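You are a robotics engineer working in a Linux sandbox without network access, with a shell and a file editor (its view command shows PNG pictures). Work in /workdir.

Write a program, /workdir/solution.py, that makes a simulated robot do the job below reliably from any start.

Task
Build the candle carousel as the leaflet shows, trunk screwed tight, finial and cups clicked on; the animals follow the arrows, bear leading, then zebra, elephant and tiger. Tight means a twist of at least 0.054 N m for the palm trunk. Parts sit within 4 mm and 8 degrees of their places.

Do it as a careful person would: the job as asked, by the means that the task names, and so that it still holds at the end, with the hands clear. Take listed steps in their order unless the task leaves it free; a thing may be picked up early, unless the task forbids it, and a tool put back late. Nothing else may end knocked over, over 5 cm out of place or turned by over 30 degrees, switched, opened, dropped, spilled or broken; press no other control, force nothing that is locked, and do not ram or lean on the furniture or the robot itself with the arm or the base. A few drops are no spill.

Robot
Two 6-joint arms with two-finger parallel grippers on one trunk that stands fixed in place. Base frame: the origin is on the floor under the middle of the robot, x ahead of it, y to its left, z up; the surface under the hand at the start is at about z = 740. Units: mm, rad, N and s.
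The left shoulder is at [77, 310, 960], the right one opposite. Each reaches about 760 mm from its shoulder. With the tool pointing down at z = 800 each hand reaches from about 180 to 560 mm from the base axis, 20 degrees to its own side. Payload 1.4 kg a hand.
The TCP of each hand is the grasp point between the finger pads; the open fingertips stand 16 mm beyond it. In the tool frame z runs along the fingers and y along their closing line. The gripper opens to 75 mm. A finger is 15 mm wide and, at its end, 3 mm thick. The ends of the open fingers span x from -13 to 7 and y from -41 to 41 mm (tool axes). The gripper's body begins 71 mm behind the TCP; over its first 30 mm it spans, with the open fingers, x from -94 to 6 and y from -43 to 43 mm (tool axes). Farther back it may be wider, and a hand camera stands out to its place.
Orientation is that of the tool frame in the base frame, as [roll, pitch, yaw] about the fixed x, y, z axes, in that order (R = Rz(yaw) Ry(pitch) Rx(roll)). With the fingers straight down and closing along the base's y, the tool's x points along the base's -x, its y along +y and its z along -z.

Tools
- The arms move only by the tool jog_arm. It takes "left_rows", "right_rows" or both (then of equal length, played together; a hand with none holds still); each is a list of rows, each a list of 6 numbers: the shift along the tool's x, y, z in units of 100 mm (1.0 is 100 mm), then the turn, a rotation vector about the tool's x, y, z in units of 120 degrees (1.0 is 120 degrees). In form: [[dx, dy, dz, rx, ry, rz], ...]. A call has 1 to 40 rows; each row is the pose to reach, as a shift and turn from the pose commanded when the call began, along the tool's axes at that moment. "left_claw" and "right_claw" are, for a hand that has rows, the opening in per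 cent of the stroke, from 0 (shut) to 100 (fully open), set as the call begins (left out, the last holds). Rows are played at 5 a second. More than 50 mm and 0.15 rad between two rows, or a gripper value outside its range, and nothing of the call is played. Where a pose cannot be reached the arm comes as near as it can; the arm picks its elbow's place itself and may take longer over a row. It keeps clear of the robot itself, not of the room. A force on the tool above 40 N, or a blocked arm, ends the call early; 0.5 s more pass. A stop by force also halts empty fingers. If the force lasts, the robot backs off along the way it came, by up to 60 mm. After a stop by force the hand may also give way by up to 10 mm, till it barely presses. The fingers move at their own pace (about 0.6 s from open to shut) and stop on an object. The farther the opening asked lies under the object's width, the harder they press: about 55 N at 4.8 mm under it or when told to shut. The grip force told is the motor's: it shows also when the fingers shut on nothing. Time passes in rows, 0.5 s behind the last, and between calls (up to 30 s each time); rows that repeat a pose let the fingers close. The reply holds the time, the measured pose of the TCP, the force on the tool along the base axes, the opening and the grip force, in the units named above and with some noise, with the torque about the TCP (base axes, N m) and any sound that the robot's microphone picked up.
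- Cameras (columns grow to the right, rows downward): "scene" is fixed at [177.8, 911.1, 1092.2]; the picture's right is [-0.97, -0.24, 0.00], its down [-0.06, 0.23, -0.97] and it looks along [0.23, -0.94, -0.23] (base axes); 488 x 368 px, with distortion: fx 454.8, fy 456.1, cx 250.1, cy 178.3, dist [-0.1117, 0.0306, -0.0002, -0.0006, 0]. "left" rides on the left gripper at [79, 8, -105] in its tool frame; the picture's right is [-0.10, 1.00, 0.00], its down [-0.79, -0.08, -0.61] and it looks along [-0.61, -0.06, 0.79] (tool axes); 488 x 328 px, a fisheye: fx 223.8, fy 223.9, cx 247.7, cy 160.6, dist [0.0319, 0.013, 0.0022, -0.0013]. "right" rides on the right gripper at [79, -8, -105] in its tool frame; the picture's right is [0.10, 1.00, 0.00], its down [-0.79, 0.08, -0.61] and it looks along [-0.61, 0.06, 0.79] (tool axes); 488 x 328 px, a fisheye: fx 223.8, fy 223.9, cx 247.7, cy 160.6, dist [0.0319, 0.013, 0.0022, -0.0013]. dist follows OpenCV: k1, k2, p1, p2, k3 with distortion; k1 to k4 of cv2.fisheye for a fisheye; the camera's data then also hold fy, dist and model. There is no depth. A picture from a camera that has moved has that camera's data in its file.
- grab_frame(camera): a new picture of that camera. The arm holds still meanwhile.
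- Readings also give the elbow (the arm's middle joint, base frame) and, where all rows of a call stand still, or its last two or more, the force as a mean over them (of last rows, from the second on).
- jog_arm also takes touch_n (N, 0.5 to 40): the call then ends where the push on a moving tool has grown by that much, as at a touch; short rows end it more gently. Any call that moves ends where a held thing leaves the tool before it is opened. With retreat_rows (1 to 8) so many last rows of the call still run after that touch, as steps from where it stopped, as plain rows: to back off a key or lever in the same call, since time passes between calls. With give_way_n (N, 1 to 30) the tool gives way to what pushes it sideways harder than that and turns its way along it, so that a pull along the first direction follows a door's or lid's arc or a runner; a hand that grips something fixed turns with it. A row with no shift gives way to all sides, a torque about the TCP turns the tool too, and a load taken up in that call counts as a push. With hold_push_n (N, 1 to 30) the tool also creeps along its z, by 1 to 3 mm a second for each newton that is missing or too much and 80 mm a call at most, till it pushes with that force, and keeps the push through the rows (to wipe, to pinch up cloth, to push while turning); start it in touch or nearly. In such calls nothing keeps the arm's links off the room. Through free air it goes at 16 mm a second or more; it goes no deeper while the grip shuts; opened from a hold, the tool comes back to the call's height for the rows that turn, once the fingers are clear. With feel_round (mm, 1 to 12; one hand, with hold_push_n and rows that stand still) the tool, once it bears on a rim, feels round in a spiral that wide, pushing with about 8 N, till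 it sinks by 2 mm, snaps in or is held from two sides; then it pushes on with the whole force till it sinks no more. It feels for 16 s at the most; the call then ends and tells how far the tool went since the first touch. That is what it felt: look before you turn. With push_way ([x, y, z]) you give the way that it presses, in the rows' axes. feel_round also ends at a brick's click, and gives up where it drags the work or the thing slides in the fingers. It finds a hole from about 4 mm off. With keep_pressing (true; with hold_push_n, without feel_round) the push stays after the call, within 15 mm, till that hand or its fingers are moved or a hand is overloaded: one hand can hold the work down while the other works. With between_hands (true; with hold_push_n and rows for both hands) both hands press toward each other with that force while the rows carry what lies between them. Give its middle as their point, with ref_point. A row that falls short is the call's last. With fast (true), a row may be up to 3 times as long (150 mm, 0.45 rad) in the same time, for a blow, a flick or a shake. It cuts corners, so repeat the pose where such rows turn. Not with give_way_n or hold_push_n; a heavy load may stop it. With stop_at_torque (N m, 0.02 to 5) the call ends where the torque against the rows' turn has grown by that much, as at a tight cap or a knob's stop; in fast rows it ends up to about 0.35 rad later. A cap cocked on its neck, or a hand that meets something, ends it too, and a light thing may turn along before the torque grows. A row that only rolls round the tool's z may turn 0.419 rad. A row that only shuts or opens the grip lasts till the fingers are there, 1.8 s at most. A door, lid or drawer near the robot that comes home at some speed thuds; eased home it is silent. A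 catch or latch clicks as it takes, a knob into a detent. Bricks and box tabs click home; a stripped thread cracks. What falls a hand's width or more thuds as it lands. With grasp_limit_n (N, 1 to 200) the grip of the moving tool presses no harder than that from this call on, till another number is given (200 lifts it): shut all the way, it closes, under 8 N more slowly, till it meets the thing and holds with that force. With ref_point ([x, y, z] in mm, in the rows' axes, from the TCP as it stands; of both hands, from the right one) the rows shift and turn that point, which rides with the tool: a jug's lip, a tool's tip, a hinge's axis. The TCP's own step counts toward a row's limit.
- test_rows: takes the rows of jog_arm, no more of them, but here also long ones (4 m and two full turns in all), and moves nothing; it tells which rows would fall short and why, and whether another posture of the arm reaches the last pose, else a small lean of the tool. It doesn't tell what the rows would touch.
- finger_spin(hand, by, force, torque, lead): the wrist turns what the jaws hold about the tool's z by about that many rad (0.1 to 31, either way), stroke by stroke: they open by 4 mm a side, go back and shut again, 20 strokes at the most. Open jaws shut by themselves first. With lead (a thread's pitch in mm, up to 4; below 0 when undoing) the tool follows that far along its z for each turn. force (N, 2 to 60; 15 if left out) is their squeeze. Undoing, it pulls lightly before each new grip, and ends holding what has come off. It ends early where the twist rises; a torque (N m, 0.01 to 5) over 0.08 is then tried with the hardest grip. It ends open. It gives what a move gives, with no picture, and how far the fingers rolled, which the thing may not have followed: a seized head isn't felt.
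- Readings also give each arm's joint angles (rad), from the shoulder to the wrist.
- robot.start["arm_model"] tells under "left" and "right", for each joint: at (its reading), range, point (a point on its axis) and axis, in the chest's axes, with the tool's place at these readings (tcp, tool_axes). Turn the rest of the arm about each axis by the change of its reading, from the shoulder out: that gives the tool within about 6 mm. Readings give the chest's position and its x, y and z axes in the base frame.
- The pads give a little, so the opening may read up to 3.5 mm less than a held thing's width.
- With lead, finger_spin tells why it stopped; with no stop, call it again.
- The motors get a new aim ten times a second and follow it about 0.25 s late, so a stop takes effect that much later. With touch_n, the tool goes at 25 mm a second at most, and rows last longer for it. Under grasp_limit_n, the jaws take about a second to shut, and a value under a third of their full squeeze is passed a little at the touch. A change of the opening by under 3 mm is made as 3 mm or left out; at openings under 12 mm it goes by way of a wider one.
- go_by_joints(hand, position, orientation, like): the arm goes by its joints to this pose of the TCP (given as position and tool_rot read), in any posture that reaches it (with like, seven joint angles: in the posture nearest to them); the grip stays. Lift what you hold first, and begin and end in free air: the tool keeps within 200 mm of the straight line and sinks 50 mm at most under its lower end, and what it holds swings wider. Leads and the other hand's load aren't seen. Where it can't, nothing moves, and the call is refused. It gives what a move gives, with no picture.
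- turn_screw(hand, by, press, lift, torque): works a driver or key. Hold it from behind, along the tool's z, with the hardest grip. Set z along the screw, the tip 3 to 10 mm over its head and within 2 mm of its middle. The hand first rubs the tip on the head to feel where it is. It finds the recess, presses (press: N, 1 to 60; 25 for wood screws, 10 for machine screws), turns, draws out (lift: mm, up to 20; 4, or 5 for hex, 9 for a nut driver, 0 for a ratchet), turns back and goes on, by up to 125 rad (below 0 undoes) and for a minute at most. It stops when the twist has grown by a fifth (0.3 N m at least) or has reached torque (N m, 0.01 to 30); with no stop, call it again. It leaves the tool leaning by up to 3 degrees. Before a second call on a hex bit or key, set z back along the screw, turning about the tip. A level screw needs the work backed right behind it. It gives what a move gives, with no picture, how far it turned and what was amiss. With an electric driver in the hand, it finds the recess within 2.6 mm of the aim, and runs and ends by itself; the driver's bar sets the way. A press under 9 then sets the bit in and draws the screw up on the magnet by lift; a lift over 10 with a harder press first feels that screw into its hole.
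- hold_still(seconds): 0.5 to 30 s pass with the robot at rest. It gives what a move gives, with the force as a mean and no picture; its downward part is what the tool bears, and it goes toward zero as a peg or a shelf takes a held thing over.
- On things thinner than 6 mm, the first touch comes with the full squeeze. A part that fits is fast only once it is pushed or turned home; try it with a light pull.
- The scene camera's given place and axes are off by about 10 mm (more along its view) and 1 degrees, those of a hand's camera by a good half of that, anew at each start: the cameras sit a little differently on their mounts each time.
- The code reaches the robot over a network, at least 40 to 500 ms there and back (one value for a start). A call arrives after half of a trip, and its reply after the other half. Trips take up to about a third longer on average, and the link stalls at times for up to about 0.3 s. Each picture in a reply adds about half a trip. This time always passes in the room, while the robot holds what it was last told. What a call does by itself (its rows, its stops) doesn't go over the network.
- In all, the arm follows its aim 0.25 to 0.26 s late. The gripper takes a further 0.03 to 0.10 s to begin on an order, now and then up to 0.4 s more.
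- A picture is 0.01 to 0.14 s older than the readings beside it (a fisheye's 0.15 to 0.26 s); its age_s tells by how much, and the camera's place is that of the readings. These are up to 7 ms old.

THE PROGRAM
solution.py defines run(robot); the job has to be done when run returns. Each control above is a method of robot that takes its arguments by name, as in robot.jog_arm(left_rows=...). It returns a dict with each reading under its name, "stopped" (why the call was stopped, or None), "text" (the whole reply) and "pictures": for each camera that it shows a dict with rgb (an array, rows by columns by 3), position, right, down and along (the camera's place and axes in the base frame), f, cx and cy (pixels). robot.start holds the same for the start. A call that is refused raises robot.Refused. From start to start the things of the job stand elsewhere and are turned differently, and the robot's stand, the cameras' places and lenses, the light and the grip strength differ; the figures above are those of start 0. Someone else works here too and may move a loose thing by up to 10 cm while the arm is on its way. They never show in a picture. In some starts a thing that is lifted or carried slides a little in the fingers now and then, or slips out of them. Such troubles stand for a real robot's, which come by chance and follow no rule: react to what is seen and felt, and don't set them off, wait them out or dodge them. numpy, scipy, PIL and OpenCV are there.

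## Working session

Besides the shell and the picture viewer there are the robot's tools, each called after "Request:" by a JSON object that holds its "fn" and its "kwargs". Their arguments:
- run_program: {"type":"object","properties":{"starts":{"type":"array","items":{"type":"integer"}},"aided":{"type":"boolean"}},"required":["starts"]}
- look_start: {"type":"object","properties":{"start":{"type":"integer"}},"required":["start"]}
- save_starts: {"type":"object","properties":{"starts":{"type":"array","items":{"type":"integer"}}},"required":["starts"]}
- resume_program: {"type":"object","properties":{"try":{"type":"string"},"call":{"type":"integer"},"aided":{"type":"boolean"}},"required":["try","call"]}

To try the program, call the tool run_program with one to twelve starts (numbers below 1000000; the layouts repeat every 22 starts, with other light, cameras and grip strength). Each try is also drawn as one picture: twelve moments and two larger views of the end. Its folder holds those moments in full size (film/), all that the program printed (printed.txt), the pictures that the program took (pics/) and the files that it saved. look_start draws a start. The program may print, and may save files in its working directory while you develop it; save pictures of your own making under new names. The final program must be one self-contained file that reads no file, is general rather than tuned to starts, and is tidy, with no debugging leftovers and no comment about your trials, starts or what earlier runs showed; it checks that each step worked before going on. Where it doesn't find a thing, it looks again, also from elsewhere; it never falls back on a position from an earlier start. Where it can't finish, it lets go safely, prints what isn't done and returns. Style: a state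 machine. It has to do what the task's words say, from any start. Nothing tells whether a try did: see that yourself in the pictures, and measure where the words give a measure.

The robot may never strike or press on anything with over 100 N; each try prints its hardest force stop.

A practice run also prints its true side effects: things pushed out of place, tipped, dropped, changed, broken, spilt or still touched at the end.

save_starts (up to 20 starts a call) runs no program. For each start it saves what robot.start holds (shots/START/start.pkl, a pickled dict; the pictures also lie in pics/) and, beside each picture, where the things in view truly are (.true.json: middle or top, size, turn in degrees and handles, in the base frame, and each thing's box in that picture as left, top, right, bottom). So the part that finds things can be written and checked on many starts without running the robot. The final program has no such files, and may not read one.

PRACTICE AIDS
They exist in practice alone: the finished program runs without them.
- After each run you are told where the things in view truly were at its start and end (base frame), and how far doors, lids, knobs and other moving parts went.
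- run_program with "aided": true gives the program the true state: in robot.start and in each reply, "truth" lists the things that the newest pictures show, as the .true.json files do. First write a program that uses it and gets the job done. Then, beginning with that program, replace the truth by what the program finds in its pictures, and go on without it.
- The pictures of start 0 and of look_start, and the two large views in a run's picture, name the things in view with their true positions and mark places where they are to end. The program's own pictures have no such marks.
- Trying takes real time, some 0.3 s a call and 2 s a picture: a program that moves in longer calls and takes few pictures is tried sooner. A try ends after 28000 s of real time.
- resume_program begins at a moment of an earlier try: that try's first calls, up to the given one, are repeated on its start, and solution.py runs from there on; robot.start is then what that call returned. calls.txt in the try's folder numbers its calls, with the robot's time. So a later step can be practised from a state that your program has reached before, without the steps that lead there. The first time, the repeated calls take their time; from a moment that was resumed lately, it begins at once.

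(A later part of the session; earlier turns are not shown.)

```bash
cd /workdir && cat src/k_hand.py
```

```text
# ------------------------------------------------------ picking and placing

PECKS = np.array([[0, 0, 0], [0, 0, 0]] + [radius * heading(2.4 * k) for k, radius in enumerate(np.linspace(1.0, 2.5, 6))])
FRESH_GRIP = np.diag([0.8, 0.4, 0.8, 0.01, 0.03, 0.01]) ** 2   # doubts about a held part, in the tool's axes
STEADY_GRIP = np.diag([0.5, 0.3, 0.5, 0.01, 0.02, 0.01]) ** 2
SLID_GRIP = np.diag([3.0, 0.4, 3.0, 0.02, 0.2, 0.02]) ** 2
SEAT_LEANS = (0.0, -0.04, 0.04)   # by which a part may be off the upright as it is put in or set down, rad
DROP_LEANS = (*SEAT_LEANS, -0.1, 0.1, -0.2, 0.2)
ARMS_APART = 2.5 ** 2 * np.eye(3)   # the doubt about one hand's pictures in the other's frame


def is_empty(arm, held):
    """Whether the fingers stand too close to have a part between them."""
    return arm.width < GRIPS[held.name][1] - 6


class Hand:
    """The moves of one arm with the parts."""

    def __init__(self, arm, room):
        self.arm, self.room = arm, room

    def partner(self):
        return Hand(self.room.arms[self.arm is self.room.arms[0]], self.room)

    def look(self):
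        shot = self.arm.look()
        for finial in self.room.named("finial"):
            if finial.fast:
                shot.covered |= blade_mask(shot, finial.seat.host)
        return shot

    def travel(self, joints, width):
        path = Route(self.room, self.arm, joints, width).path()
        self.arm.follow(path, learn=len(path) < 12)

    def go(self, position, axes, opening=None):
        """Goes to a pose by a free way, with the fingers no wider on the way than they need be."""
        arm = self.arm
        goal, reached = arm.solve(position, axes)
        if not reached:
            raise OutOfReach(f"the {arm.side} hand cannot reach {np.round(position)}")
        if opening is not None and opening < arm.width - 3:
            arm.grip(opening)
        try:
            self.travel(goal, max(arm.width, opening or 0))
        except FellShort:
            self.rise(25)
            self.travel(goal, max(arm.width, opening or 0))
        if opening is not None and opening > arm.width + 3:
            arm.grip(opening)

    def park(self):
        if norm(self.arm.tcp - PARK[self.arm.side]) > 30:
            self.go(PARK[self.arm.side], PARK_AXES)
            self.arm.anchor()

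    def side_views(self, position, axes, opening=None):
        """Yields pictures from both sides of a pose, as far as there is room."""
        arm = self.arm
        across = unit(axes[:, 1] * [1, 1, 0])
        across = across if across @ (arm.tcp - position) > 0 else -across
        inward = unit((SHOULDER[arm.side] - position) * [1, 1, 0])
        steps = [[side, up, pull] for side in (45, 30) for up in (30, 55, 10) for pull in (0, 35)]
        for way in (across, -across):
            places = position + steps @ np.array([way, UP, inward])
            joints, usable = arm.solve(places, axes[None])
            usable &= self.room.clear(arm, joints, opening or arm.width, arm.held, margin=8)
            if usable.any():
                self.go(places[usable.argmax()], axes, opening)
                yield self.look()

    def views(self, position, axes, opening=None):
        """Pictures from both sides of a pose, and then from the pose itself."""
        shots = list(self.side_views(position, axes, opening))
        self.go(position, axes, opening)
        return shots + [self.look()]

    def views_of(self, target, count, rating):
        """Pictures of a point from farther off and from several sides."""
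        shots = []
        for position, axes in self.room.viewpoints(self.arm, target, count, rating):
            with suppress(OutOfReach):
                self.go(position, axes, WIDE_OPEN)
                shots.append(self.look())
        return shots

    def overview(self, target, count, thing=None):
        """Pictures of a point from above, and so that little hides a thing there."""
        def rating(cameras):
            hidden = self.room.hidden_share(cameras, thing, target, self.room.others(thing)) if thing else 0
            return np.abs(norm(cameras - target) - 220) / 50 + 8 * np.maximum(0.7 - unit(cameras - target)[:, 2], 0) + 8 * hidden

        return self.views_of(target, count, rating)

    def watch(self, worker, host=None):
        """Pictures from the side of what the other hand holds, and of the thing that is to take it."""
        room, load = self.room, worker.load()
        target = (load.position + load.middle()) / 2

        def rating(cameras):
            sights = unit(cameras - target)
            hidden = room.hidden_share(cameras, load, target, room.things)
            hidden += room.hidden_share(cameras, host, target, room.others(host)) if host else 0
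            askew = 1 - np.abs(sights @ worker.tool[:, 1])
            return norm(cameras - target) / 60 + 10 * (sights[:, 2] - 0.3) ** 2 + 4 * askew + 7 * hidden

        shots = self.views_of(target, 2 if host else 1, rating)
        self.park()
        for shot in shots:
            trace("watched from", norm(shot.place - target), unit(shot.place - target) @ worker.tool, "elev", np.degrees(np.arcsin(unit(shot.place - target)[2])))
            shot.covered |= hand_mask(shot, worker, 3, [np.sign((shot.place - worker.tcp) @ worker.tool[:, 1])])
            shot.doubt = ARMS_APART
        return shots

    def pose_for(self, held, thing, slack, lifts, spins=SPINS, leans=(0.0,), like=None):
        """The handiest pose in which the hand has a part, held so, at a place; if need be, much like some axes."""
        costs, places, tools = Holds.single(held, spins, leans).options(self.room, self.arm, thing, slack, lifts)
        if not np.isfinite(costs.min()):
            raise Trouble(f"no room for the {self.arm.side} hand at the {thing.name}")
        best = np.unravel_index((costs + (0 if like is None else 10 * norm(norm(tools - like)))).argmin(), costs.shape)
        return places[best], tools[best]

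    def over(self, position, axes, least, width):
        """The lowest place over a pose, but at least so high, where the hand has ample room; else the roomiest."""
        arm, more = self.arm, np.arange(0, 41, 8.0)
        places = arm.within_reach(position + np.outer(least + more, UP), axes[None])
        joints, reached = arm.solve(places, axes[None])
        gaps = self.room.gaps(arm, joints, width)[0].min(1)
        return places[np.where(np.logical_and.accumulate(reached & (gaps > 1)), gaps.clip(0, 11) - more / 20, -9).argmax()]

    def rise(self, least):
        self.arm.glide(self.over(self.arm.tcp, self.arm.goal[1], least, self.arm.width), pace=9)

    def look_in_hand(self, shot, prior, watched=()):
        """Finds how the held part sits in the fingers, from the hand's own picture and those of the other hand."""
        held, to_room = self.arm.held, np.kron(np.eye(2), shot.tool)
        due, gripped = (pose.moved(shot.tcp + shot.tool @ pose.position, shot.tool @ pose.axes) for pose in (held, held.gripped))
        loose = linalg.block_diag(shot.doubt, 0.03 ** 2 * np.outer(due.axes[:, 2], due.axes[:, 2]) * (held.name in FOLDS))
        sight = np.r_[unit(due.middle() - shot.place) @ shot.tool, 0, 0, 0]
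        guesses = [(due, SLID_GRIP if watched else prior), (gripped, SLID_GRIP), (due, 3 * SLID_GRIP)]
        guesses += [(due, SLID_GRIP + 9 ** 2 * np.outer(sight, sight))] * bool(watched)
        seen = best_fit([(pose, to_room @ spread @ to_room.T + loose) for pose, spread in guesses], [shot, *watched],
                        self.room.things, shot.tcp + 6 * shot.tool[:, 2])
        trace("in hand", self.arm.width, (seen.position - due.position) @ shot.tool, np.degrees(turn_between(due.axes, seen.axes)) @ shot.tool, seen.match, "views", len(watched), "total", (seen.position - gripped.position) @ shot.tool, np.degrees(turn_between(gripped.axes, seen.axes)) @ shot.tool[:, 1])
        if seen.match > GOOD_MATCH:
            held.take(seen.moved((seen.position - shot.tcp) @ shot.tool, shot.tool.T @ seen.axes))

    def close_on(self, held, opening):
        """Shuts the fingers, and makes sure that they have met the part."""
        self.arm.grip(0)
        if is_empty(self.arm, held) or self.arm.width > held.width + 3:
            width = self.arm.width
            self.arm.grip(opening)
            raise Trouble(f"the fingers shut to {width:.0f} mm on the {held.name}")

    def grasp(self, part, held, slack, lifts, spins=SPINS):
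        """Looks at a part from near by and grips it; notes in held how it then sits, and gives its pose as seen."""
        arm, opening = self.arm, held.width + slack
        position, axes = self.pose_for(held, part, slack, lifts, spins)
        shots = self.views(self.over(position, axes, lifts[-1], opening), axes, opening)
        seen = relocate(self.room, part, shots)
        if not part.seat and fit(seen, shots[-1:], doubt(1.0), self.room.others(part)).match < 0.7 * seen.match:
            raise Lost(part)
        position, axes = self.pose_for(held, part, slack, lifts, spins, like=axes)
        position = position + seen.position - part.position
        if norm(turn_between(axes, arm.goal[1])) > 0.1 or norm((position - arm.tcp)[:2]) > 6:
            self.go(self.over(position, axes, lifts[-1], opening), axes)
        arm.glide(arm.within_reach(position + lifts[-1] * UP, axes), axes)
        arm.glide(position, pace=9)
        arm.settle(0.8)
        tcp, tool = arm.tcp, arm.tool
        self.close_on(held, opening)
        trace("gripped", part.name, tcp - position, arm.width, arm.tcp - tcp, yp(tool))
        planned = axes.T @ part.axes
        held.position = held.position + ((seen.position - tcp) @ tool - held.position) * [1, 0, 1]
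        held.axes = rot_y(turn_between(planned, tool.T @ part.axes)[1]) @ planned
        held.gripped = held.moved()
        return seen

    def pick(self, part, held):
        arm = self.arm
        self.grasp(part, held, PICK_SLACK, LIFTS)
        arm.held = held
        self.room.things.remove(part)
        self.rise(LIFTS[-1])
        self.look_in_hand(self.look(), FRESH_GRIP)

    def release(self):
        """Lets go of the held part, and gives it at its place in the room."""
        arm = self.arm
        arm.relax()
        part, opening, arm.held = arm.load(), arm.held.width + DROP_SLACK, None
        self.room.things.append(part)
        arm.grip(opening)
        return part

    def set_down(self, rest):
        """Sets the held part on the table, and gives it there."""
        arm = self.arm
        position, axes = self.pose_for(arm.held, rest, DROP_SLACK, LIFTS, leans=DROP_LEANS)
        self.go(arm.within_reach(position + LIFTS[-1] * UP, axes), axes)
        self.look_in_hand(self.look(), STEADY_GRIP, self.partner().watch(arm))
        with suppress(Trouble):
            position, axes = self.pose_for(arm.held, rest, DROP_SLACK, LIFTS, leans=DROP_LEANS, like=axes)
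        if norm(turn_between(axes, arm.goal[1])) > 0.25:
            self.go(arm.within_reach(position + LIFTS[-1] * UP, axes), axes)
        load = arm.held.moved(position + axes @ arm.held.position, axes @ arm.held.axes)
        position = position + (rest.bounds()[0][2] - load.bounds()[0][2]) * UP
        arm.glide(arm.within_reach(position + 10 * UP, axes), axes)
        arm.glide(arm.within_reach(position - 0.5 * UP, axes), pace=4)
        part = self.release()
        righted = turn(np.cross(part.axes[:, 2], rest.axes[:, 2])) @ part.axes
        part.take(rest.moved(np.r_[part.position[:2], rest.position[2]], righted))
        self.rise(LIFTS[-1])
        return part

    def measure_over(self, host, position, axes):
        """Holds the part over the thing that is to take it, finds how it sits, and gives that thing as seen."""
        shots = self.views(self.arm.within_reach(position, axes), axes)
        watched = self.partner().watch(self.arm, host)
        seen = relocate(self.room, host, shots + watched)
        for shot in watched:
            align(self.room, shot, host, seen)
        shots[-1].doubt = seen.covariance[:3, :3]
        self.look_in_hand(shots[-1], STEADY_GRIP, watched)
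        return seen

    def insert(self, seat):
        """Brings the held part over its seat, tries it there till it goes in, and lowers it as far as the hand has room."""
        arm, need = self.arm, min(seat.depth - seat.slide, 8)
        spins = rot_z(QUARTERS) if seat.name == "turntable" else SPINS
        for offset in PECKS:
            position, planned = self.pose_for(arm.held, seat.thing(), DROP_SLACK, seat.lifts, spins, SEAT_LEANS)
            host = self.measure_over(seat.host, position + seat.lifts[-1] * UP, planned)
            axes = self.pose_for(arm.held, seat.thing(host), DROP_SLACK, seat.lifts, spins, SEAT_LEANS, planned)[1]
            if norm(turn_between(planned, axes)) > 0.12:
                continue
            touch = host.point(seat.position + seat.depth * UP) - axes @ arm.held.position + offset
            arm.glide(arm.within_reach(touch + 9 * UP, axes), axes)
            arm.glide(touch + 3 * UP, pace=6)
            arm.settle(0.6)
            before = arm.tcp - touch  # DBG
            arm.glide(touch - (need + 2) * UP, pace=4, learn=False)
            trace("peck", seat.name, yp(axes), offset, before, "to", arm.tcp - touch, arm.force, "IN" if touch[2] - arm.tcp[2] > need / 2 + 0.5 else "MISS")
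            if touch[2] - arm.tcp[2] > need / 2 + 0.5:
                return self.lower(touch[2] - seat.depth)
            arm.glide(arm.within_reach(touch + 14 * UP, axes), pace=6, learn=False)
        raise Trouble(f"the {seat.name} does not go in")

    def lower(self, height):
        """Goes straight down toward a height, as far as the hand has room."""
        arm = self.arm
        start = np.r_[arm.tcp[:2], arm.goal[0][2]]
        if start[2] > height + 1:
            places = np.linspace(start, np.r_[start[:2], height], int((start[2] - height) / 5) + 2)[1:]
            path, free = arm.solve(places, arm.goal[1][None])
            free = np.logical_and.accumulate(free & self.room.clear(arm, path, arm.held.width + DROP_SLACK))
            if free.any():
                arm.follow(path[free], learn=False)
            trace("lowered to", arm.tcp[2] - height, arm.force)

    def swivel(self, centre, angle, push=0.0):
        """Turns the hand about an upright axis."""
        position, axes = self.arm.goal
        swings = rot_z(np.linspace(0, angle, int(abs(angle) / 0.11) + 2))
        self.arm.follow(self.arm.solve(centre + swings @ (position - centre), swings @ axes)[0], push, learn=False)

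    def leave(self, part, opening):
        """Opens and rises from a seated part."""
        arm = self.arm
        if arm.width < opening - 3:
            arm.relax()
            arm.grip(opening)
        self.rise(max(part.seat.lifts[-1] - max(arm.tcp[2] - part.position[2] - GRIPS[part.name][0][0], 0), 12))

    def views_here(self):
        return [self.look(), *self.side_views(*self.arm.goal)]
```

```bash
cd /workdir && cat src/f_arm.py src/g_room.py
```

```text
# -------------------------------------------------------------------- arms

STIFFNESS = np.array([82, 100, 60, 9, 9, 6.5])           # of the joints' motors, N m per rad
FRICTION = np.array([5, 9, 12, 13, 7, 6]) * 1e-3         # how far a moving joint usually trails its aim, rad
STEP = np.array([0.8, 0.9, 1.0, 1.2, 1.5, 3.0]) * 1e-3   # smaller joint moves are not worth trying
FIRST_JOINT = np.eye(6)[0]


class Trouble(Exception):
    """A step did not go as it should."""


class OutOfReach(Trouble):
    """A hand has no way to a pose."""


class FellShort(OutOfReach):
    """The robot has ended a move short of its goal, to keep clear of itself."""


class Link:
    """The robot's controls; keeps the arms' readings and counts the clicks that were heard."""

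    def __init__(self, robot):
        self.robot, self.clicks = robot, 0
        self.arms = [Arm(self, side) for side in SIDES]
        for arm in self.arms:
            arm.read(robot.start)

    def call(self, control, **arguments):
        try:
            reply = getattr(self.robot, control)(**arguments)
        except self.robot.Refused as refusal:
            raise Trouble(f"{control} was refused: {refusal}") from refusal
        if "t" in reply:
            self.clicks += "snap" in (reply.get("heard") or "")
            for arm in self.arms:
                arm.read(reply)
        return reply


class Arm:
    """Moves one hand to true poses, making up for its calibration, softness and friction."""

    def __init__(self, link, side):
        self.link, self.side, self.calibration = link, side, Calibration(side)
        self.joints, self.goal, self.play, self.camera_ahead = None, None, 0.0, 0.0
        self.lag = np.array([-FRICTION, FRICTION]) / 2
        self.way = np.zeros(6, int)
        self.held = None   # the part in the fingers, placed in the tool's axes

    def read(self, reply):
        q, way = reply[self.side + "_joint angles"], 1 if self.side == "right" else -1
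        joints = np.array([way * q[0], q[1], q[3] - np.pi / 2, q[4] - np.pi / 2, -way * (q[5] - np.pi / 2), -way * q[6]])
        if self.joints is None:
            self.joints, self.aim = joints, joints
        self.play = np.clip(self.play - (joints[0] - self.joints[0]), -PLAY, PLAY)
        self.joints, self.width = joints, reply[self.side + "_width"]
        self.force = np.array(reply[self.side + "_contact_force"])  # DBG
        self.locate()

    def locate(self):
        self.true_joints = self.calibration.true_joints(self.joints + FIRST_JOINT * self.play)
        self.tcp, self.tool = self.calibration.forward(self.true_joints)

    def load(self):
        """The held part at its place in the room."""
        return self.held.moved(self.tcp + self.tool @ self.held.position, self.tool @ self.held.axes)

    def solve(self, positions, axes):
        """True joint angles for poses, and whether the arm gets there."""
        joints, reach = self.calibration.inverse(np.asarray(positions, float), axes)
        return joints, (reach > 1.5) & (travel_left(joints - self.calibration.values[:6]) > 0.04)

    def within_reach(self, positions, axes):
        """Places of the TCP, drawn toward the shoulder as far as they must be."""
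        lack = np.maximum(4 - self.calibration.inverse(positions, axes)[1], 0)
        return positions + 1.2 * lack[..., None] * unit((SHOULDER[self.side] - positions) * [1, 1, 0])

    def line(self, position, axes, pace):
        """True joint angles along a straight line to a pose, in steps of pace mm."""
        twist = turn_between(self.tool, axes)
        count = int(max(1, np.ceil(norm(position - self.tcp) / pace), np.ceil(norm(twist) / 0.1)))
        shares = np.arange(1, count + 1)[:, None] / count
        path, reached = self.solve(self.tcp + (position - self.tcp) * shares, turn(twist * shares) @ self.tool)
        if not reached[-1]:
            raise OutOfReach(f"the {self.side} hand cannot reach {np.round(position)}")
        return path

    def drive(self, aims, opening=None):
        """Plays motor aims, in rows that the robot takes."""
        claw = {} if opening is None else {self.side + "_claw": float(np.clip(opening / 0.75, 0, 100))}
        aims = in_steps(self.side, np.vstack([self.aim, aims]), 45, 0.14)
        for first in range(0, len(aims), 40):
            origin, axes = forward(self.side, self.aim)
            places, tools = forward(self.side, aims[first:first + 40])
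            rows = np.c_[(places - origin) @ axes / 100, turn_between(np.eye(3), axes.T @ tools) / np.radians(120)]
            reply = self.link.call("jog_arm", **{self.side + "_rows": rows.tolist()}, **claw)
            self.aim = aims[first:first + 40][-1]
            if reply["stopped"] or "out of reach" in reply["text"]:
                self.aim, self.goal = self.joints, (self.tcp, self.tool)
                raise Trouble(reply["stopped"]) if reply["stopped"] else FellShort(f"the {self.side} hand fell short")

    def give(self, true_joints, push):
        """How far the motors' aims must lead for the tool to push down with so many newtons."""
        return -push * jacobian(self.side, true_joints)[..., 2, :] / 1000 * (1 / STIFFNESS + SAG)

    def follow(self, path, push=0.0, learn=True):
        """Goes through true joint angles, each joint led by its friction, and pushing down with so many newtons."""
        self.goal = self.calibration.forward(path[-1])
        at, aim, aims, moved = self.joints + FIRST_JOINT * self.play, self.aim, [], np.zeros(6, bool)
        for wanted in self.calibration.motor_joints(path):
            moving = np.abs(wanted - at) > STEP
            self.way = np.where(moving, wanted > at, self.way)
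            lead = self.lag[self.way, range(6)] + FIRST_JOINT * (2 * self.way - 1) * PLAY
            at, aim, moved = np.where(moving, wanted, at), np.where(moving, wanted + lead, aim), moved | moving
            aims.append(aim)
        if push:
            aims = list(np.array(aims) + self.give(path, push)) + aims[-1:]
        self.drive(aims + aims[-1:])
        if learn and not push:
            seen = np.clip(self.aim - self.joints, -3 * FRICTION, 3 * FRICTION)
            self.lag[self.way, range(6)] += 0.4 * moved * (seen - self.lag[self.way, range(6)])

    def glide(self, position, axes=None, pace=15.0, learn=True):
        self.follow(self.line(position, self.goal[1] if axes is None else axes, pace), learn=learn)

    def settle(self, tolerance, tries=3):
        goal = self.goal
        for _ in range(tries):
            if norm((goal[0] - self.tcp) * [1, 1, 0.5]) > tolerance:
                self.glide(*goal)
        return self.tcp - goal[0]

    def relax(self):
        """Takes back whatever the motors lead by beyond their friction."""
        easy = np.clip(self.aim, self.joints - 0.7 * FRICTION, self.joints + 0.7 * FRICTION)
        self.drive(np.linspace(self.aim, easy, 4)[[1, 2, 3, 3]])

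    def grip(self, opening):
        self.drive([self.aim], opening)

    def anchor(self):
        """Commands the pose that the hand has, in free air, by the robot's own means, so that the motors' aim is known."""
        aim = self.joints
        position, axes = forward(self.side, aim)
        self.link.call("go_by_joints", hand=self.side, position=position.tolist(),
                       orientation=Rotation.from_matrix(axes).as_euler("xyz").tolist())
        self.aim, self.goal = aim, (self.tcp, self.tool)

    def swing(self, position, axes):
        """Goes straight by its joints to a pose, high over everything."""
        self.follow(in_steps(self.side, [self.true_joints, self.solve(position, axes)[0]], 44, 0.13), learn=False)

    def measure_mount(self, reply):
        """Notes how far the place that is told for the camera lies ahead of the usual one."""
        picture = reply["pictures"][self.side]
        self.camera_ahead = (tool_of_picture(self.side, picture)[0] - reply[self.side + "_position"]) @ picture["along"]

    def look(self):
        """A picture, taken anew if the arm was not yet at rest; its camera's place is steadier than the readings."""
        for _ in range(4):
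            picture = self.link.call("grab_frame", camera=self.side)["pictures"][self.side]
            position, axes = tool_of_picture(self.side, picture)
            position -= self.camera_ahead * np.asarray(picture["along"])
            if norm(position - forward(self.side, self.joints)[0]) < 2.5:
                break
            trace("moving", position - forward(self.side, self.joints)[0])
            self.link.call("hold_still", seconds=0.5)
        joints = inverse(self.side, position, axes)[0] + FIRST_JOINT * self.play
        return Shot(picture["rgb"], Lens(picture), self.calibration, joints, self.width)


def in_steps(side, corners, shift, swing):
    """Joint angles on the way from the first of some corners through the others, in bounded steps of tool and joints."""
    steps = []
    for start, end in zip(corners, corners[1:]):
        count = int(np.abs(end - start)[:3].max() / swing * 1.3) + 1
        while True:
            between = np.linspace(start, end, count + 1)
            places, tools = forward(side, between)
            excess = max(norm(np.diff(places, axis=0)).max() / shift, norm(turn_between(tools[:-1], tools[1:])).max() / swing)
            if excess <= 1:
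                break
            count = int(np.ceil(count * excess))
        steps.append(between[1:])
    return np.vstack(steps)

# ---------------------------------------------------------- room for the arms

AMPLE = 20.0   # gaps wider than this all count the same, mm
WIDE_OPEN = 75.0


def row_of_balls(start, end, count, radius):
    return np.c_[np.linspace(start, end, count), np.full(count, radius)]


def finger_balls():
    """Small balls over the finger on the tool's +y side, when it is shut."""
    balls = []
    for z in (14.5, 10, 5, -1, -8, -16, -25, -35, -45, -54):
        back, thick = (np.interp(-z, -FINGER[:, 0], FINGER[:, k]) for k in (1, 2))
        count = int(np.ceil((FINGER_FRONT - back) / (8 - min(z, 0) / 4))) + 1
        balls.append(row_of_balls([back + 1.5, thick - 1.5, z], [FINGER_FRONT - 1.5, thick - 1.5, z], count, 1.5))
        if z < -5:
            balls.append(row_of_balls([back + 1.5, 1.5, z], [FINGER_FRONT - 1.5, 1.5, z], 2, 1.5))
    return np.vstack(balls)


FINGER_BALLS = finger_balls()
PALM_BALLS = np.vstack([row_of_balls([-82, y, -72], [-6, y, -72], 5, 14) for y in (-32, -11, 11, 32)]
                       + [row_of_balls([-44, 0, -100], [-44, 0, -190], 5, 31), [-82, 0, -98, 20],
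                          row_of_balls([-5, 0, -123], [62, 0, -123], 7, 8)])
CAMERA_BALLS = np.array([[0, -4, -9, 15.5], [2, 0, -20, 17], [0, 4, -9, 15.5]])


def hand_balls(side, width):
    """Balls (x, y, z, radius) that fill a hand, in the tool's axes; the camera's come last."""
    finger = FINGER_BALLS + [0, width / 2, 0, 0]
    return np.vstack([finger, finger * [1, -1, 1, 1], PALM_BALLS, CAMERA_BALLS + np.r_[MOUNT[side][0], 0]])


def link_balls(side, joints):
    """Centres and radii of balls that fill the wrist motor, the forearm and the upper arm."""
    origins, joint_axes, _, _ = chain(side, joints)
    shoulder, elbow, hinge, wrist = np.moveaxis(origins[:, 1:5], 1, 0)
    centres = [wrist + 48 * joint_axes[:, 4], *np.linspace(hinge, elbow, 7), *np.linspace(elbow, shoulder, 6)[1:-1]]
    return np.stack(centres, 1), np.r_[38.0, [46] * 11]


BODY = [Thing("body", [65, 0, 450], shape=Shape(block(200, 880, 400, plain=True), block(150, 880, 430, plain=True)))] + [
    Thing("shoulder", SHOULDER[side] - [0, 0, 110], shape=Shape(rod(66, 160, plain=True))) for side in SIDES]
PARK, PARK_AXES = {"right": np.array([280.0, -320, 1000]), "left": np.array([280.0, 380, 1000])}, tool_axes(0.0, 0.26)
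IDLE_HAND = {side: Thing("hand", PARK[other] + PARK_AXES @ [5, 0, 16], PARK_AXES @ DOWN, Shape(block(200, 125, 260, plain=True)))
             for side, other in zip(SIDES, SIDES[::-1])}
HANDY_RANGE, FAR_RANGE = 460.0, 495.0   # of the base from the right shoulder; beyond the second its far studs are out of reach


def range_of(position):
    return norm((position - SHOULDER["right"])[..., :2])


def wind_up(arm, joints, push):
    """How poor postures are for pushing down: the motors' aim must lead far, and yet be a pose that the robot takes."""
    aims = joints + arm.give(joints, push)
    tcp, tool = forward(arm.side, aims)
    balls = hand_balls(arm.side, 20)[2 * len(FINGER_BALLS):]
    links, link_radii = link_balls(arm.side, aims)
    centres = np.concatenate([tcp[:, None], tcp[:, None] + balls[:, :3] @ tool.mT, links[:, :8]], 1)
    gaps = BODY[0].distance(centres.reshape(-1, 3), 80).reshape(centres.shape[:2]) - np.r_[55, balls[:, 3], link_radii[:8]]
    allowed = (gaps > 8).all(1) & (travel_left(aims - arm.calibration.values[:6]) > 0.05)
    return np.where(allowed, (norm(tcp - forward(arm.side, joints)[0]) / 160) ** 2, np.inf)


class Bulk:
    """The room that an arm takes up as it stands, amply."""

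    def __init__(self, arm):
        balls = np.vstack([hand_balls(arm.side, 0)[2 * len(FINGER_BALLS):], [[-5, 0, -5, 25], [-35, 0, -45, 40]]])
        links, radii = link_balls(arm.side, arm.true_joints[None])
        self.centres, self.radii = np.vstack([arm.tcp + balls[:, :3] @ arm.tool.T, links[0]]), np.r_[balls[:, 3], radii] + 15

    def distance(self, points, limit):
        low, high = self.centres.min(0) - self.radii.max(), self.centres.max(0) + self.radii.max()
        near, distance = norm(points - np.clip(points, low, high)) < limit, limit.copy()
        distance[near] = np.minimum((spatial.distance.cdist(points[near], self.centres) - self.radii).min(1), limit[near])
        return distance


class Room:
    """The things on the table, and the room that they leave the arms; plans take the idle arm for parked."""

    def __init__(self, arms):
        self.arms, self.things, self.clutter, self.fetched = arms, [], None, []

    def named(self, name):
        return [thing for thing in self.things if thing.name == name]

    def carousel(self):
        return [thing for thing in self.things if thing.seat or thing.name == "base"]

    def others(self, thing):
        """All that could hide a thing."""
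        return [other for other in self.things if other is not thing] + [arm.load() for arm in self.arms if arm.held]

    def other_arm(self, arm):
        """The other arm as it stands, and what it holds."""
        other = self.arms[arm is self.arms[0]]
        return [Bulk(other), other.load()] if other.held else [Bulk(other)]

    def correct(self, thing, seen):
        """Takes note of where a thing was seen; the carousel moves as a whole."""
        if thing not in self.carousel():
            return thing.take(seen)
        base = self.named("base")[0]
        base.position = base.position + (seen.position - thing.position) * [1, 1, 0]
        if thing is base:
            base.axes = rot_z(seen.yaw())
        elif thing.name == "turntable":
            thing.seat.yaw = seen.yaw() - base.yaw()
        for part in sorted(self.things, key=lambda part: part.position[2]):
            if part.seat:
                part.take(part.seat.thing())

    def leeway(self, points, skip=()):
        """How far some points on the table lie from everything else."""
        flat = np.c_[points.reshape(-1, 3)[:, :2], np.full(points.size // 3, TABLE + 5)]
        distance = np.minimum(flat[:, 0] - self.clutter.front, 90)
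        for thing in [self.clutter] + self.things:
            if thing not in skip:
                distance = thing.distance(flat, distance.clip(0))
        return distance.reshape(points.shape[:-1])

    def free_spots(self, part):
        """Some handy places on the table where a part can rest with room about it, off the way that the base may be drawn."""
        grid = np.stack(np.meshgrid(np.arange(240, 520, 15.0), np.arange(-450, 220, 15.0), TABLE), -1).reshape(-1, 3)
        base = self.named("base")[0].position
        drawn = base - max(range_of(base) - HANDY_RANGE, 0) * unit((base - SHOULDER["right"]) * [1, 1, 0])
        leeway = np.minimum(self.leeway(grid, [part]), norm(grid - drawn) - 115) - np.ptp(part.shape.box[:, :2], axis=0).max() / 2
        cramped = np.where(leeway > 12, 5 * np.maximum(55 - leeway, 0), np.inf)
        wishes = [(340, -320), (350, -130), (350, 0), (350, 160), (480, -330)]
        return grid[sorted({(norm(grid[:, :2] - wish) + cramped).argmin() for wish in wishes})]

    def gaps(self, arm, joints, width, load=None, skip=(), more=()):
        """For rows of true joint angles: each ball's gap to the nearest obstacle, and the gap it needs at least."""
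        tcp, tool = arm.calibration.forward(joints)
        balls = hand_balls(arm.side, width)
        count = len(balls)
        if load is not None:
            balls = np.vstack([balls, np.c_[load.point(load.shape.skin), np.zeros(len(load.shape.skin))]])
        links, link_radii = link_balls(arm.side, joints)
        centres = np.concatenate([tcp[:, None] + balls[:, :3] @ tool.mT, links[:, :8]], 1)
        radii = np.r_[balls[:, 3], link_radii[:8]]
        points, limit = centres.reshape(-1, 3), np.tile(radii + AMPLE, len(joints))
        distance = np.minimum(points[:, 2] - TABLE, limit)
        for thing in (*BODY, *(more or [IDLE_HAND[arm.side]]), self.clutter, *self.things):
            if thing not in skip:
                distance = thing.distance(points, distance.clip(0))
        gaps = distance.reshape(len(joints), -1) - radii
        own_arm = (norm(centres[:, count - 2, None] - links[:, 2:]) - link_radii[2:]).min(1) - radii[count - 2]
        gaps[:, count - 2] = np.minimum(gaps[:, count - 2], own_arm)
        return gaps, np.r_[np.interp(norm(balls[:, :3]), [15, 60, 130], [1.0, 2.5, 3.5]), [3.0] * 8]

    def clear(self, arm, joints, width, load=None, skip=(), margin=0.0):
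        gaps, least = self.gaps(arm, joints, width, load, skip, self.other_arm(arm))
        return (gaps > np.maximum(least, margin)).all(1)

    def rate(self, arm, positions, axes, width, skip=(), push=0.0, spare=1.0):
        """How awkward poses are for an arm: infinite where they are out of reach, have no room or cannot push so hard.

        Plans keep something to spare, for things turning out a little otherwise.
        """
        joints, reach = arm.calibration.inverse(positions, axes)
        travel = travel_left(joints - arm.calibration.values[:6])
        cost = np.where((reach > 2 + 2 * spare) & (travel > 0.045 + 0.035 * spare), 0.0, np.inf)
        if push:
            cost[np.isfinite(cost)] = wind_up(arm, joints[np.isfinite(cost)], push)
        usable = np.flatnonzero(np.isfinite(cost))
        for rows in np.array_split(usable, len(usable) // 400 + 1) if len(usable) else ():
            gaps, least = self.gaps(arm, joints[rows], width, skip=skip)
            tight = (np.maximum(1 - gaps / (4.5 * least), 0) ** 2).sum(1)
            strain = (3 * np.exp(-reach[rows] / 12) + 3 * np.exp(-travel[rows] / 0.15)
                      + 0.3 * joints[rows, 5] ** 2 + 0.8 * joints[rows, 4] ** 2)
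            short = (least - gaps).max(1).clip(0)
            cost[rows] += np.where(short <= 1.3 * (1 - spare), 2 * np.sqrt(tight) + strain + 3 * short, np.inf)
        return cost

    def viewpoints(self, arm, target, count, rating):
        """Poses from which a hand's camera sees a point, from sides as different as can be.

        The rating tells how poor some places of the camera are.
        """
        yaws = bearing(target - SHOULDER[arm.side]) + np.linspace(-1.5, 1.5, 7)
        yaw, pitch, roll, aside, far = map(np.ravel, np.meshgrid(yaws, [-0.3, 0.1, 0.5, 0.9, 1.25], [-0.45, 0, 0.45],
                                                                 [-0.8, 0, 0.8], [170, 220, 280, 350]))
        axes, (mount, camera_axes) = tool_axes(yaw, pitch, roll), MOUNT[arm.side]
        sights = -np.matvec(axes @ camera_axes, unit(np.outer(aside, [1, 0, 0]) + [0, -0.35, 1]))
        cameras = target + far[:, None] * sights
        places = cameras - axes @ mount
        costs = self.rate(arm, places, axes, WIDE_OPEN) + 2 * aside ** 2 + np.maximum(TABLE + 140 - places[:, 2], 0) / 30
        rows = np.flatnonzero(np.isfinite(costs) & (places[:, 2] > TABLE + 60) & (sights[:, 2] > 0))
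        rows = rows[self.clear(arm, arm.solve(places[rows], axes[rows])[0], WIDE_OPEN, margin=16)] if len(rows) else rows
        costs, chosen = costs[rows] + rating(cameras[rows]), []
        while len(chosen) < min(count, len(rows)):
            chosen.append(rows[costs.argmin()])
            costs += 6 * np.exp(-(norm(sights[rows] - sights[chosen[-1]]) / 0.5) ** 2)
        return [(places[row], axes[row]) for row in sorted(chosen, key=lambda row: bearing(sights[row] @ rot_z(yaws[3] + np.pi)))]

    def hidden_share(self, cameras, thing, near, blockers):
        """For some places of a camera, how much of a thing's edges near a point lies behind blockers or a full hand."""
        points = thing.point(thing.shape.edges[:, 0])
        points = points[norm(points - near) < max(60, np.percentile(norm(points - near), 20))]
        points = np.random.default_rng(0).choice(points, 24)
        origins, points = np.repeat(cameras, len(points), 0), np.tile(points, (len(cameras), 1))
        seen = unhidden(origins, points, blockers)
        for arm in self.arms:
            if arm.held:
                seen &= ~screened(finger_sheets(arm), points, unit(origins - points))
        return 1 - seen.reshape(len(cameras), 24).mean(1)


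class Route:
    """A way for an arm, with what it holds, to a goal past all obstacles; the farther from its ends, the more room it keeps."""

    LEVERS = np.array([500, 500, 350, 240, 170, 100])   # mm per rad of each joint

    def __init__(self, room, arm, goal, width):
        self.arm, self.ends = arm, np.array([arm.true_joints, goal])
        self.gaps = partial(room.gaps, arm, width=width, load=arm.held, more=room.other_arm(arm))
        gaps, least = self.gaps(self.ends)
        self.floor = np.minimum(least, gaps - 0.5)
        self.places, self.tools = arm.calibration.forward(self.ends)

    def free_run(self, *corners, wary=False):
        """The postures along straight joint moves as far as there is room, and whether that is to the end.

        A wary run needs its full room as soon as it goes sideways.
        """
        path = in_steps(self.arm.side, corners, 9, 0.06)
        places, tools = self.arm.calibration.forward(path)
        offsets, twists = places[:, None] - self.places, 70 * norm(norm(tools[:, None] - self.tools))
        more = 0.14 * (norm(offsets) + twists) + wary * (norm(offsets[..., :2]) + twists)
        need = np.minimum((self.floor + more[..., None]).min(1), 12)
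        free = np.logical_and.accumulate((self.gaps(path)[0] > need).all(1))
        return path[free], free[-1]

    def over_the_top(self, wary):
        """Straight across, or up, across and down, no higher than need be."""
        near = norm(self.places[1] - self.places[0]) < 130
        for level in TABLE + np.r_[[0] * bool(near), 60:330:20]:
            rises = np.maximum(level - self.places[:, 2], 0)[:, None] * np.linspace(0, 1, 5)[:, None, None] * UP
            joints, reached = self.arm.solve(self.arm.within_reach(self.places + rises, self.tools), self.tools)
            corners = [self.ends[0], *joints[1:, 0], *joints[:0:-1, 1], self.ends[1]]
            if reached[1:][rises[1:, :, 2] > 0].all() and self.free_run(*corners, wary=wary)[1]:
                return corners
        return None

    def by_search(self):
        """Grows a tree of free moves from each end, at random, till the two meet."""
        rng, trees = np.random.default_rng(), [[[end]] for end in self.ends]

        def grow(tree, wish):
            branch = min(tree, key=lambda branch: norm((branch[-1] - wish) * self.LEVERS))
            path, arrived = self.free_run(branch[-1], wish)
            if len(path):
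                tree.append(branch + [path[-1 if arrived else len(path) * 3 // 4]])
            return arrived

        for attempt in range(1200):
            own, other = trees[attempt % 2], trees[1 - attempt % 2]
            place, tool = self.arm.calibration.forward(own[rng.integers(len(own))][-1])
            size, count = rng.choice([25, 60, 140]), len(own)
            wish, reached = self.arm.solve(place + size * (rng.normal(size=3) + 0.6 * UP), turn(rng.normal(size=3) * size / 350) @ tool)
            if reached:
                grow(own, wish)
            if len(own) > count and grow(other, own[-1][-1]):
                return self.shortened(trees[0][-1] + trees[1][-1][-2::-1])
        raise OutOfReach(f"no way for the {self.arm.side} hand")

    def shortened(self, corners):
        if len(corners) < 3:
            return corners
        skip = next((k for k in range(len(corners) - 1, 1, -1) if self.free_run(corners[0], corners[k])[1]), 1)
        return corners[:1] + self.shortened(corners[skip:])

    def path(self):
        """True joint angles in rows that are the shorter, the less room there is."""
        path = in_steps(self.arm.side, self.over_the_top(True) or self.over_the_top(False) or self.by_search(), 5, 0.02)
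        places, tools = self.arm.calibration.forward(path)
        steps = np.maximum(norm(np.diff(places, axis=0)), 200 * norm(norm(np.diff(tools, axis=0))))
        rows = np.cumsum(steps / np.clip(1.8 * self.gaps(path[1:])[0].min(1), 10, 36))
        return path[np.r_[np.flatnonzero(np.diff(np.floor(rows))) + 1, -1]]
```

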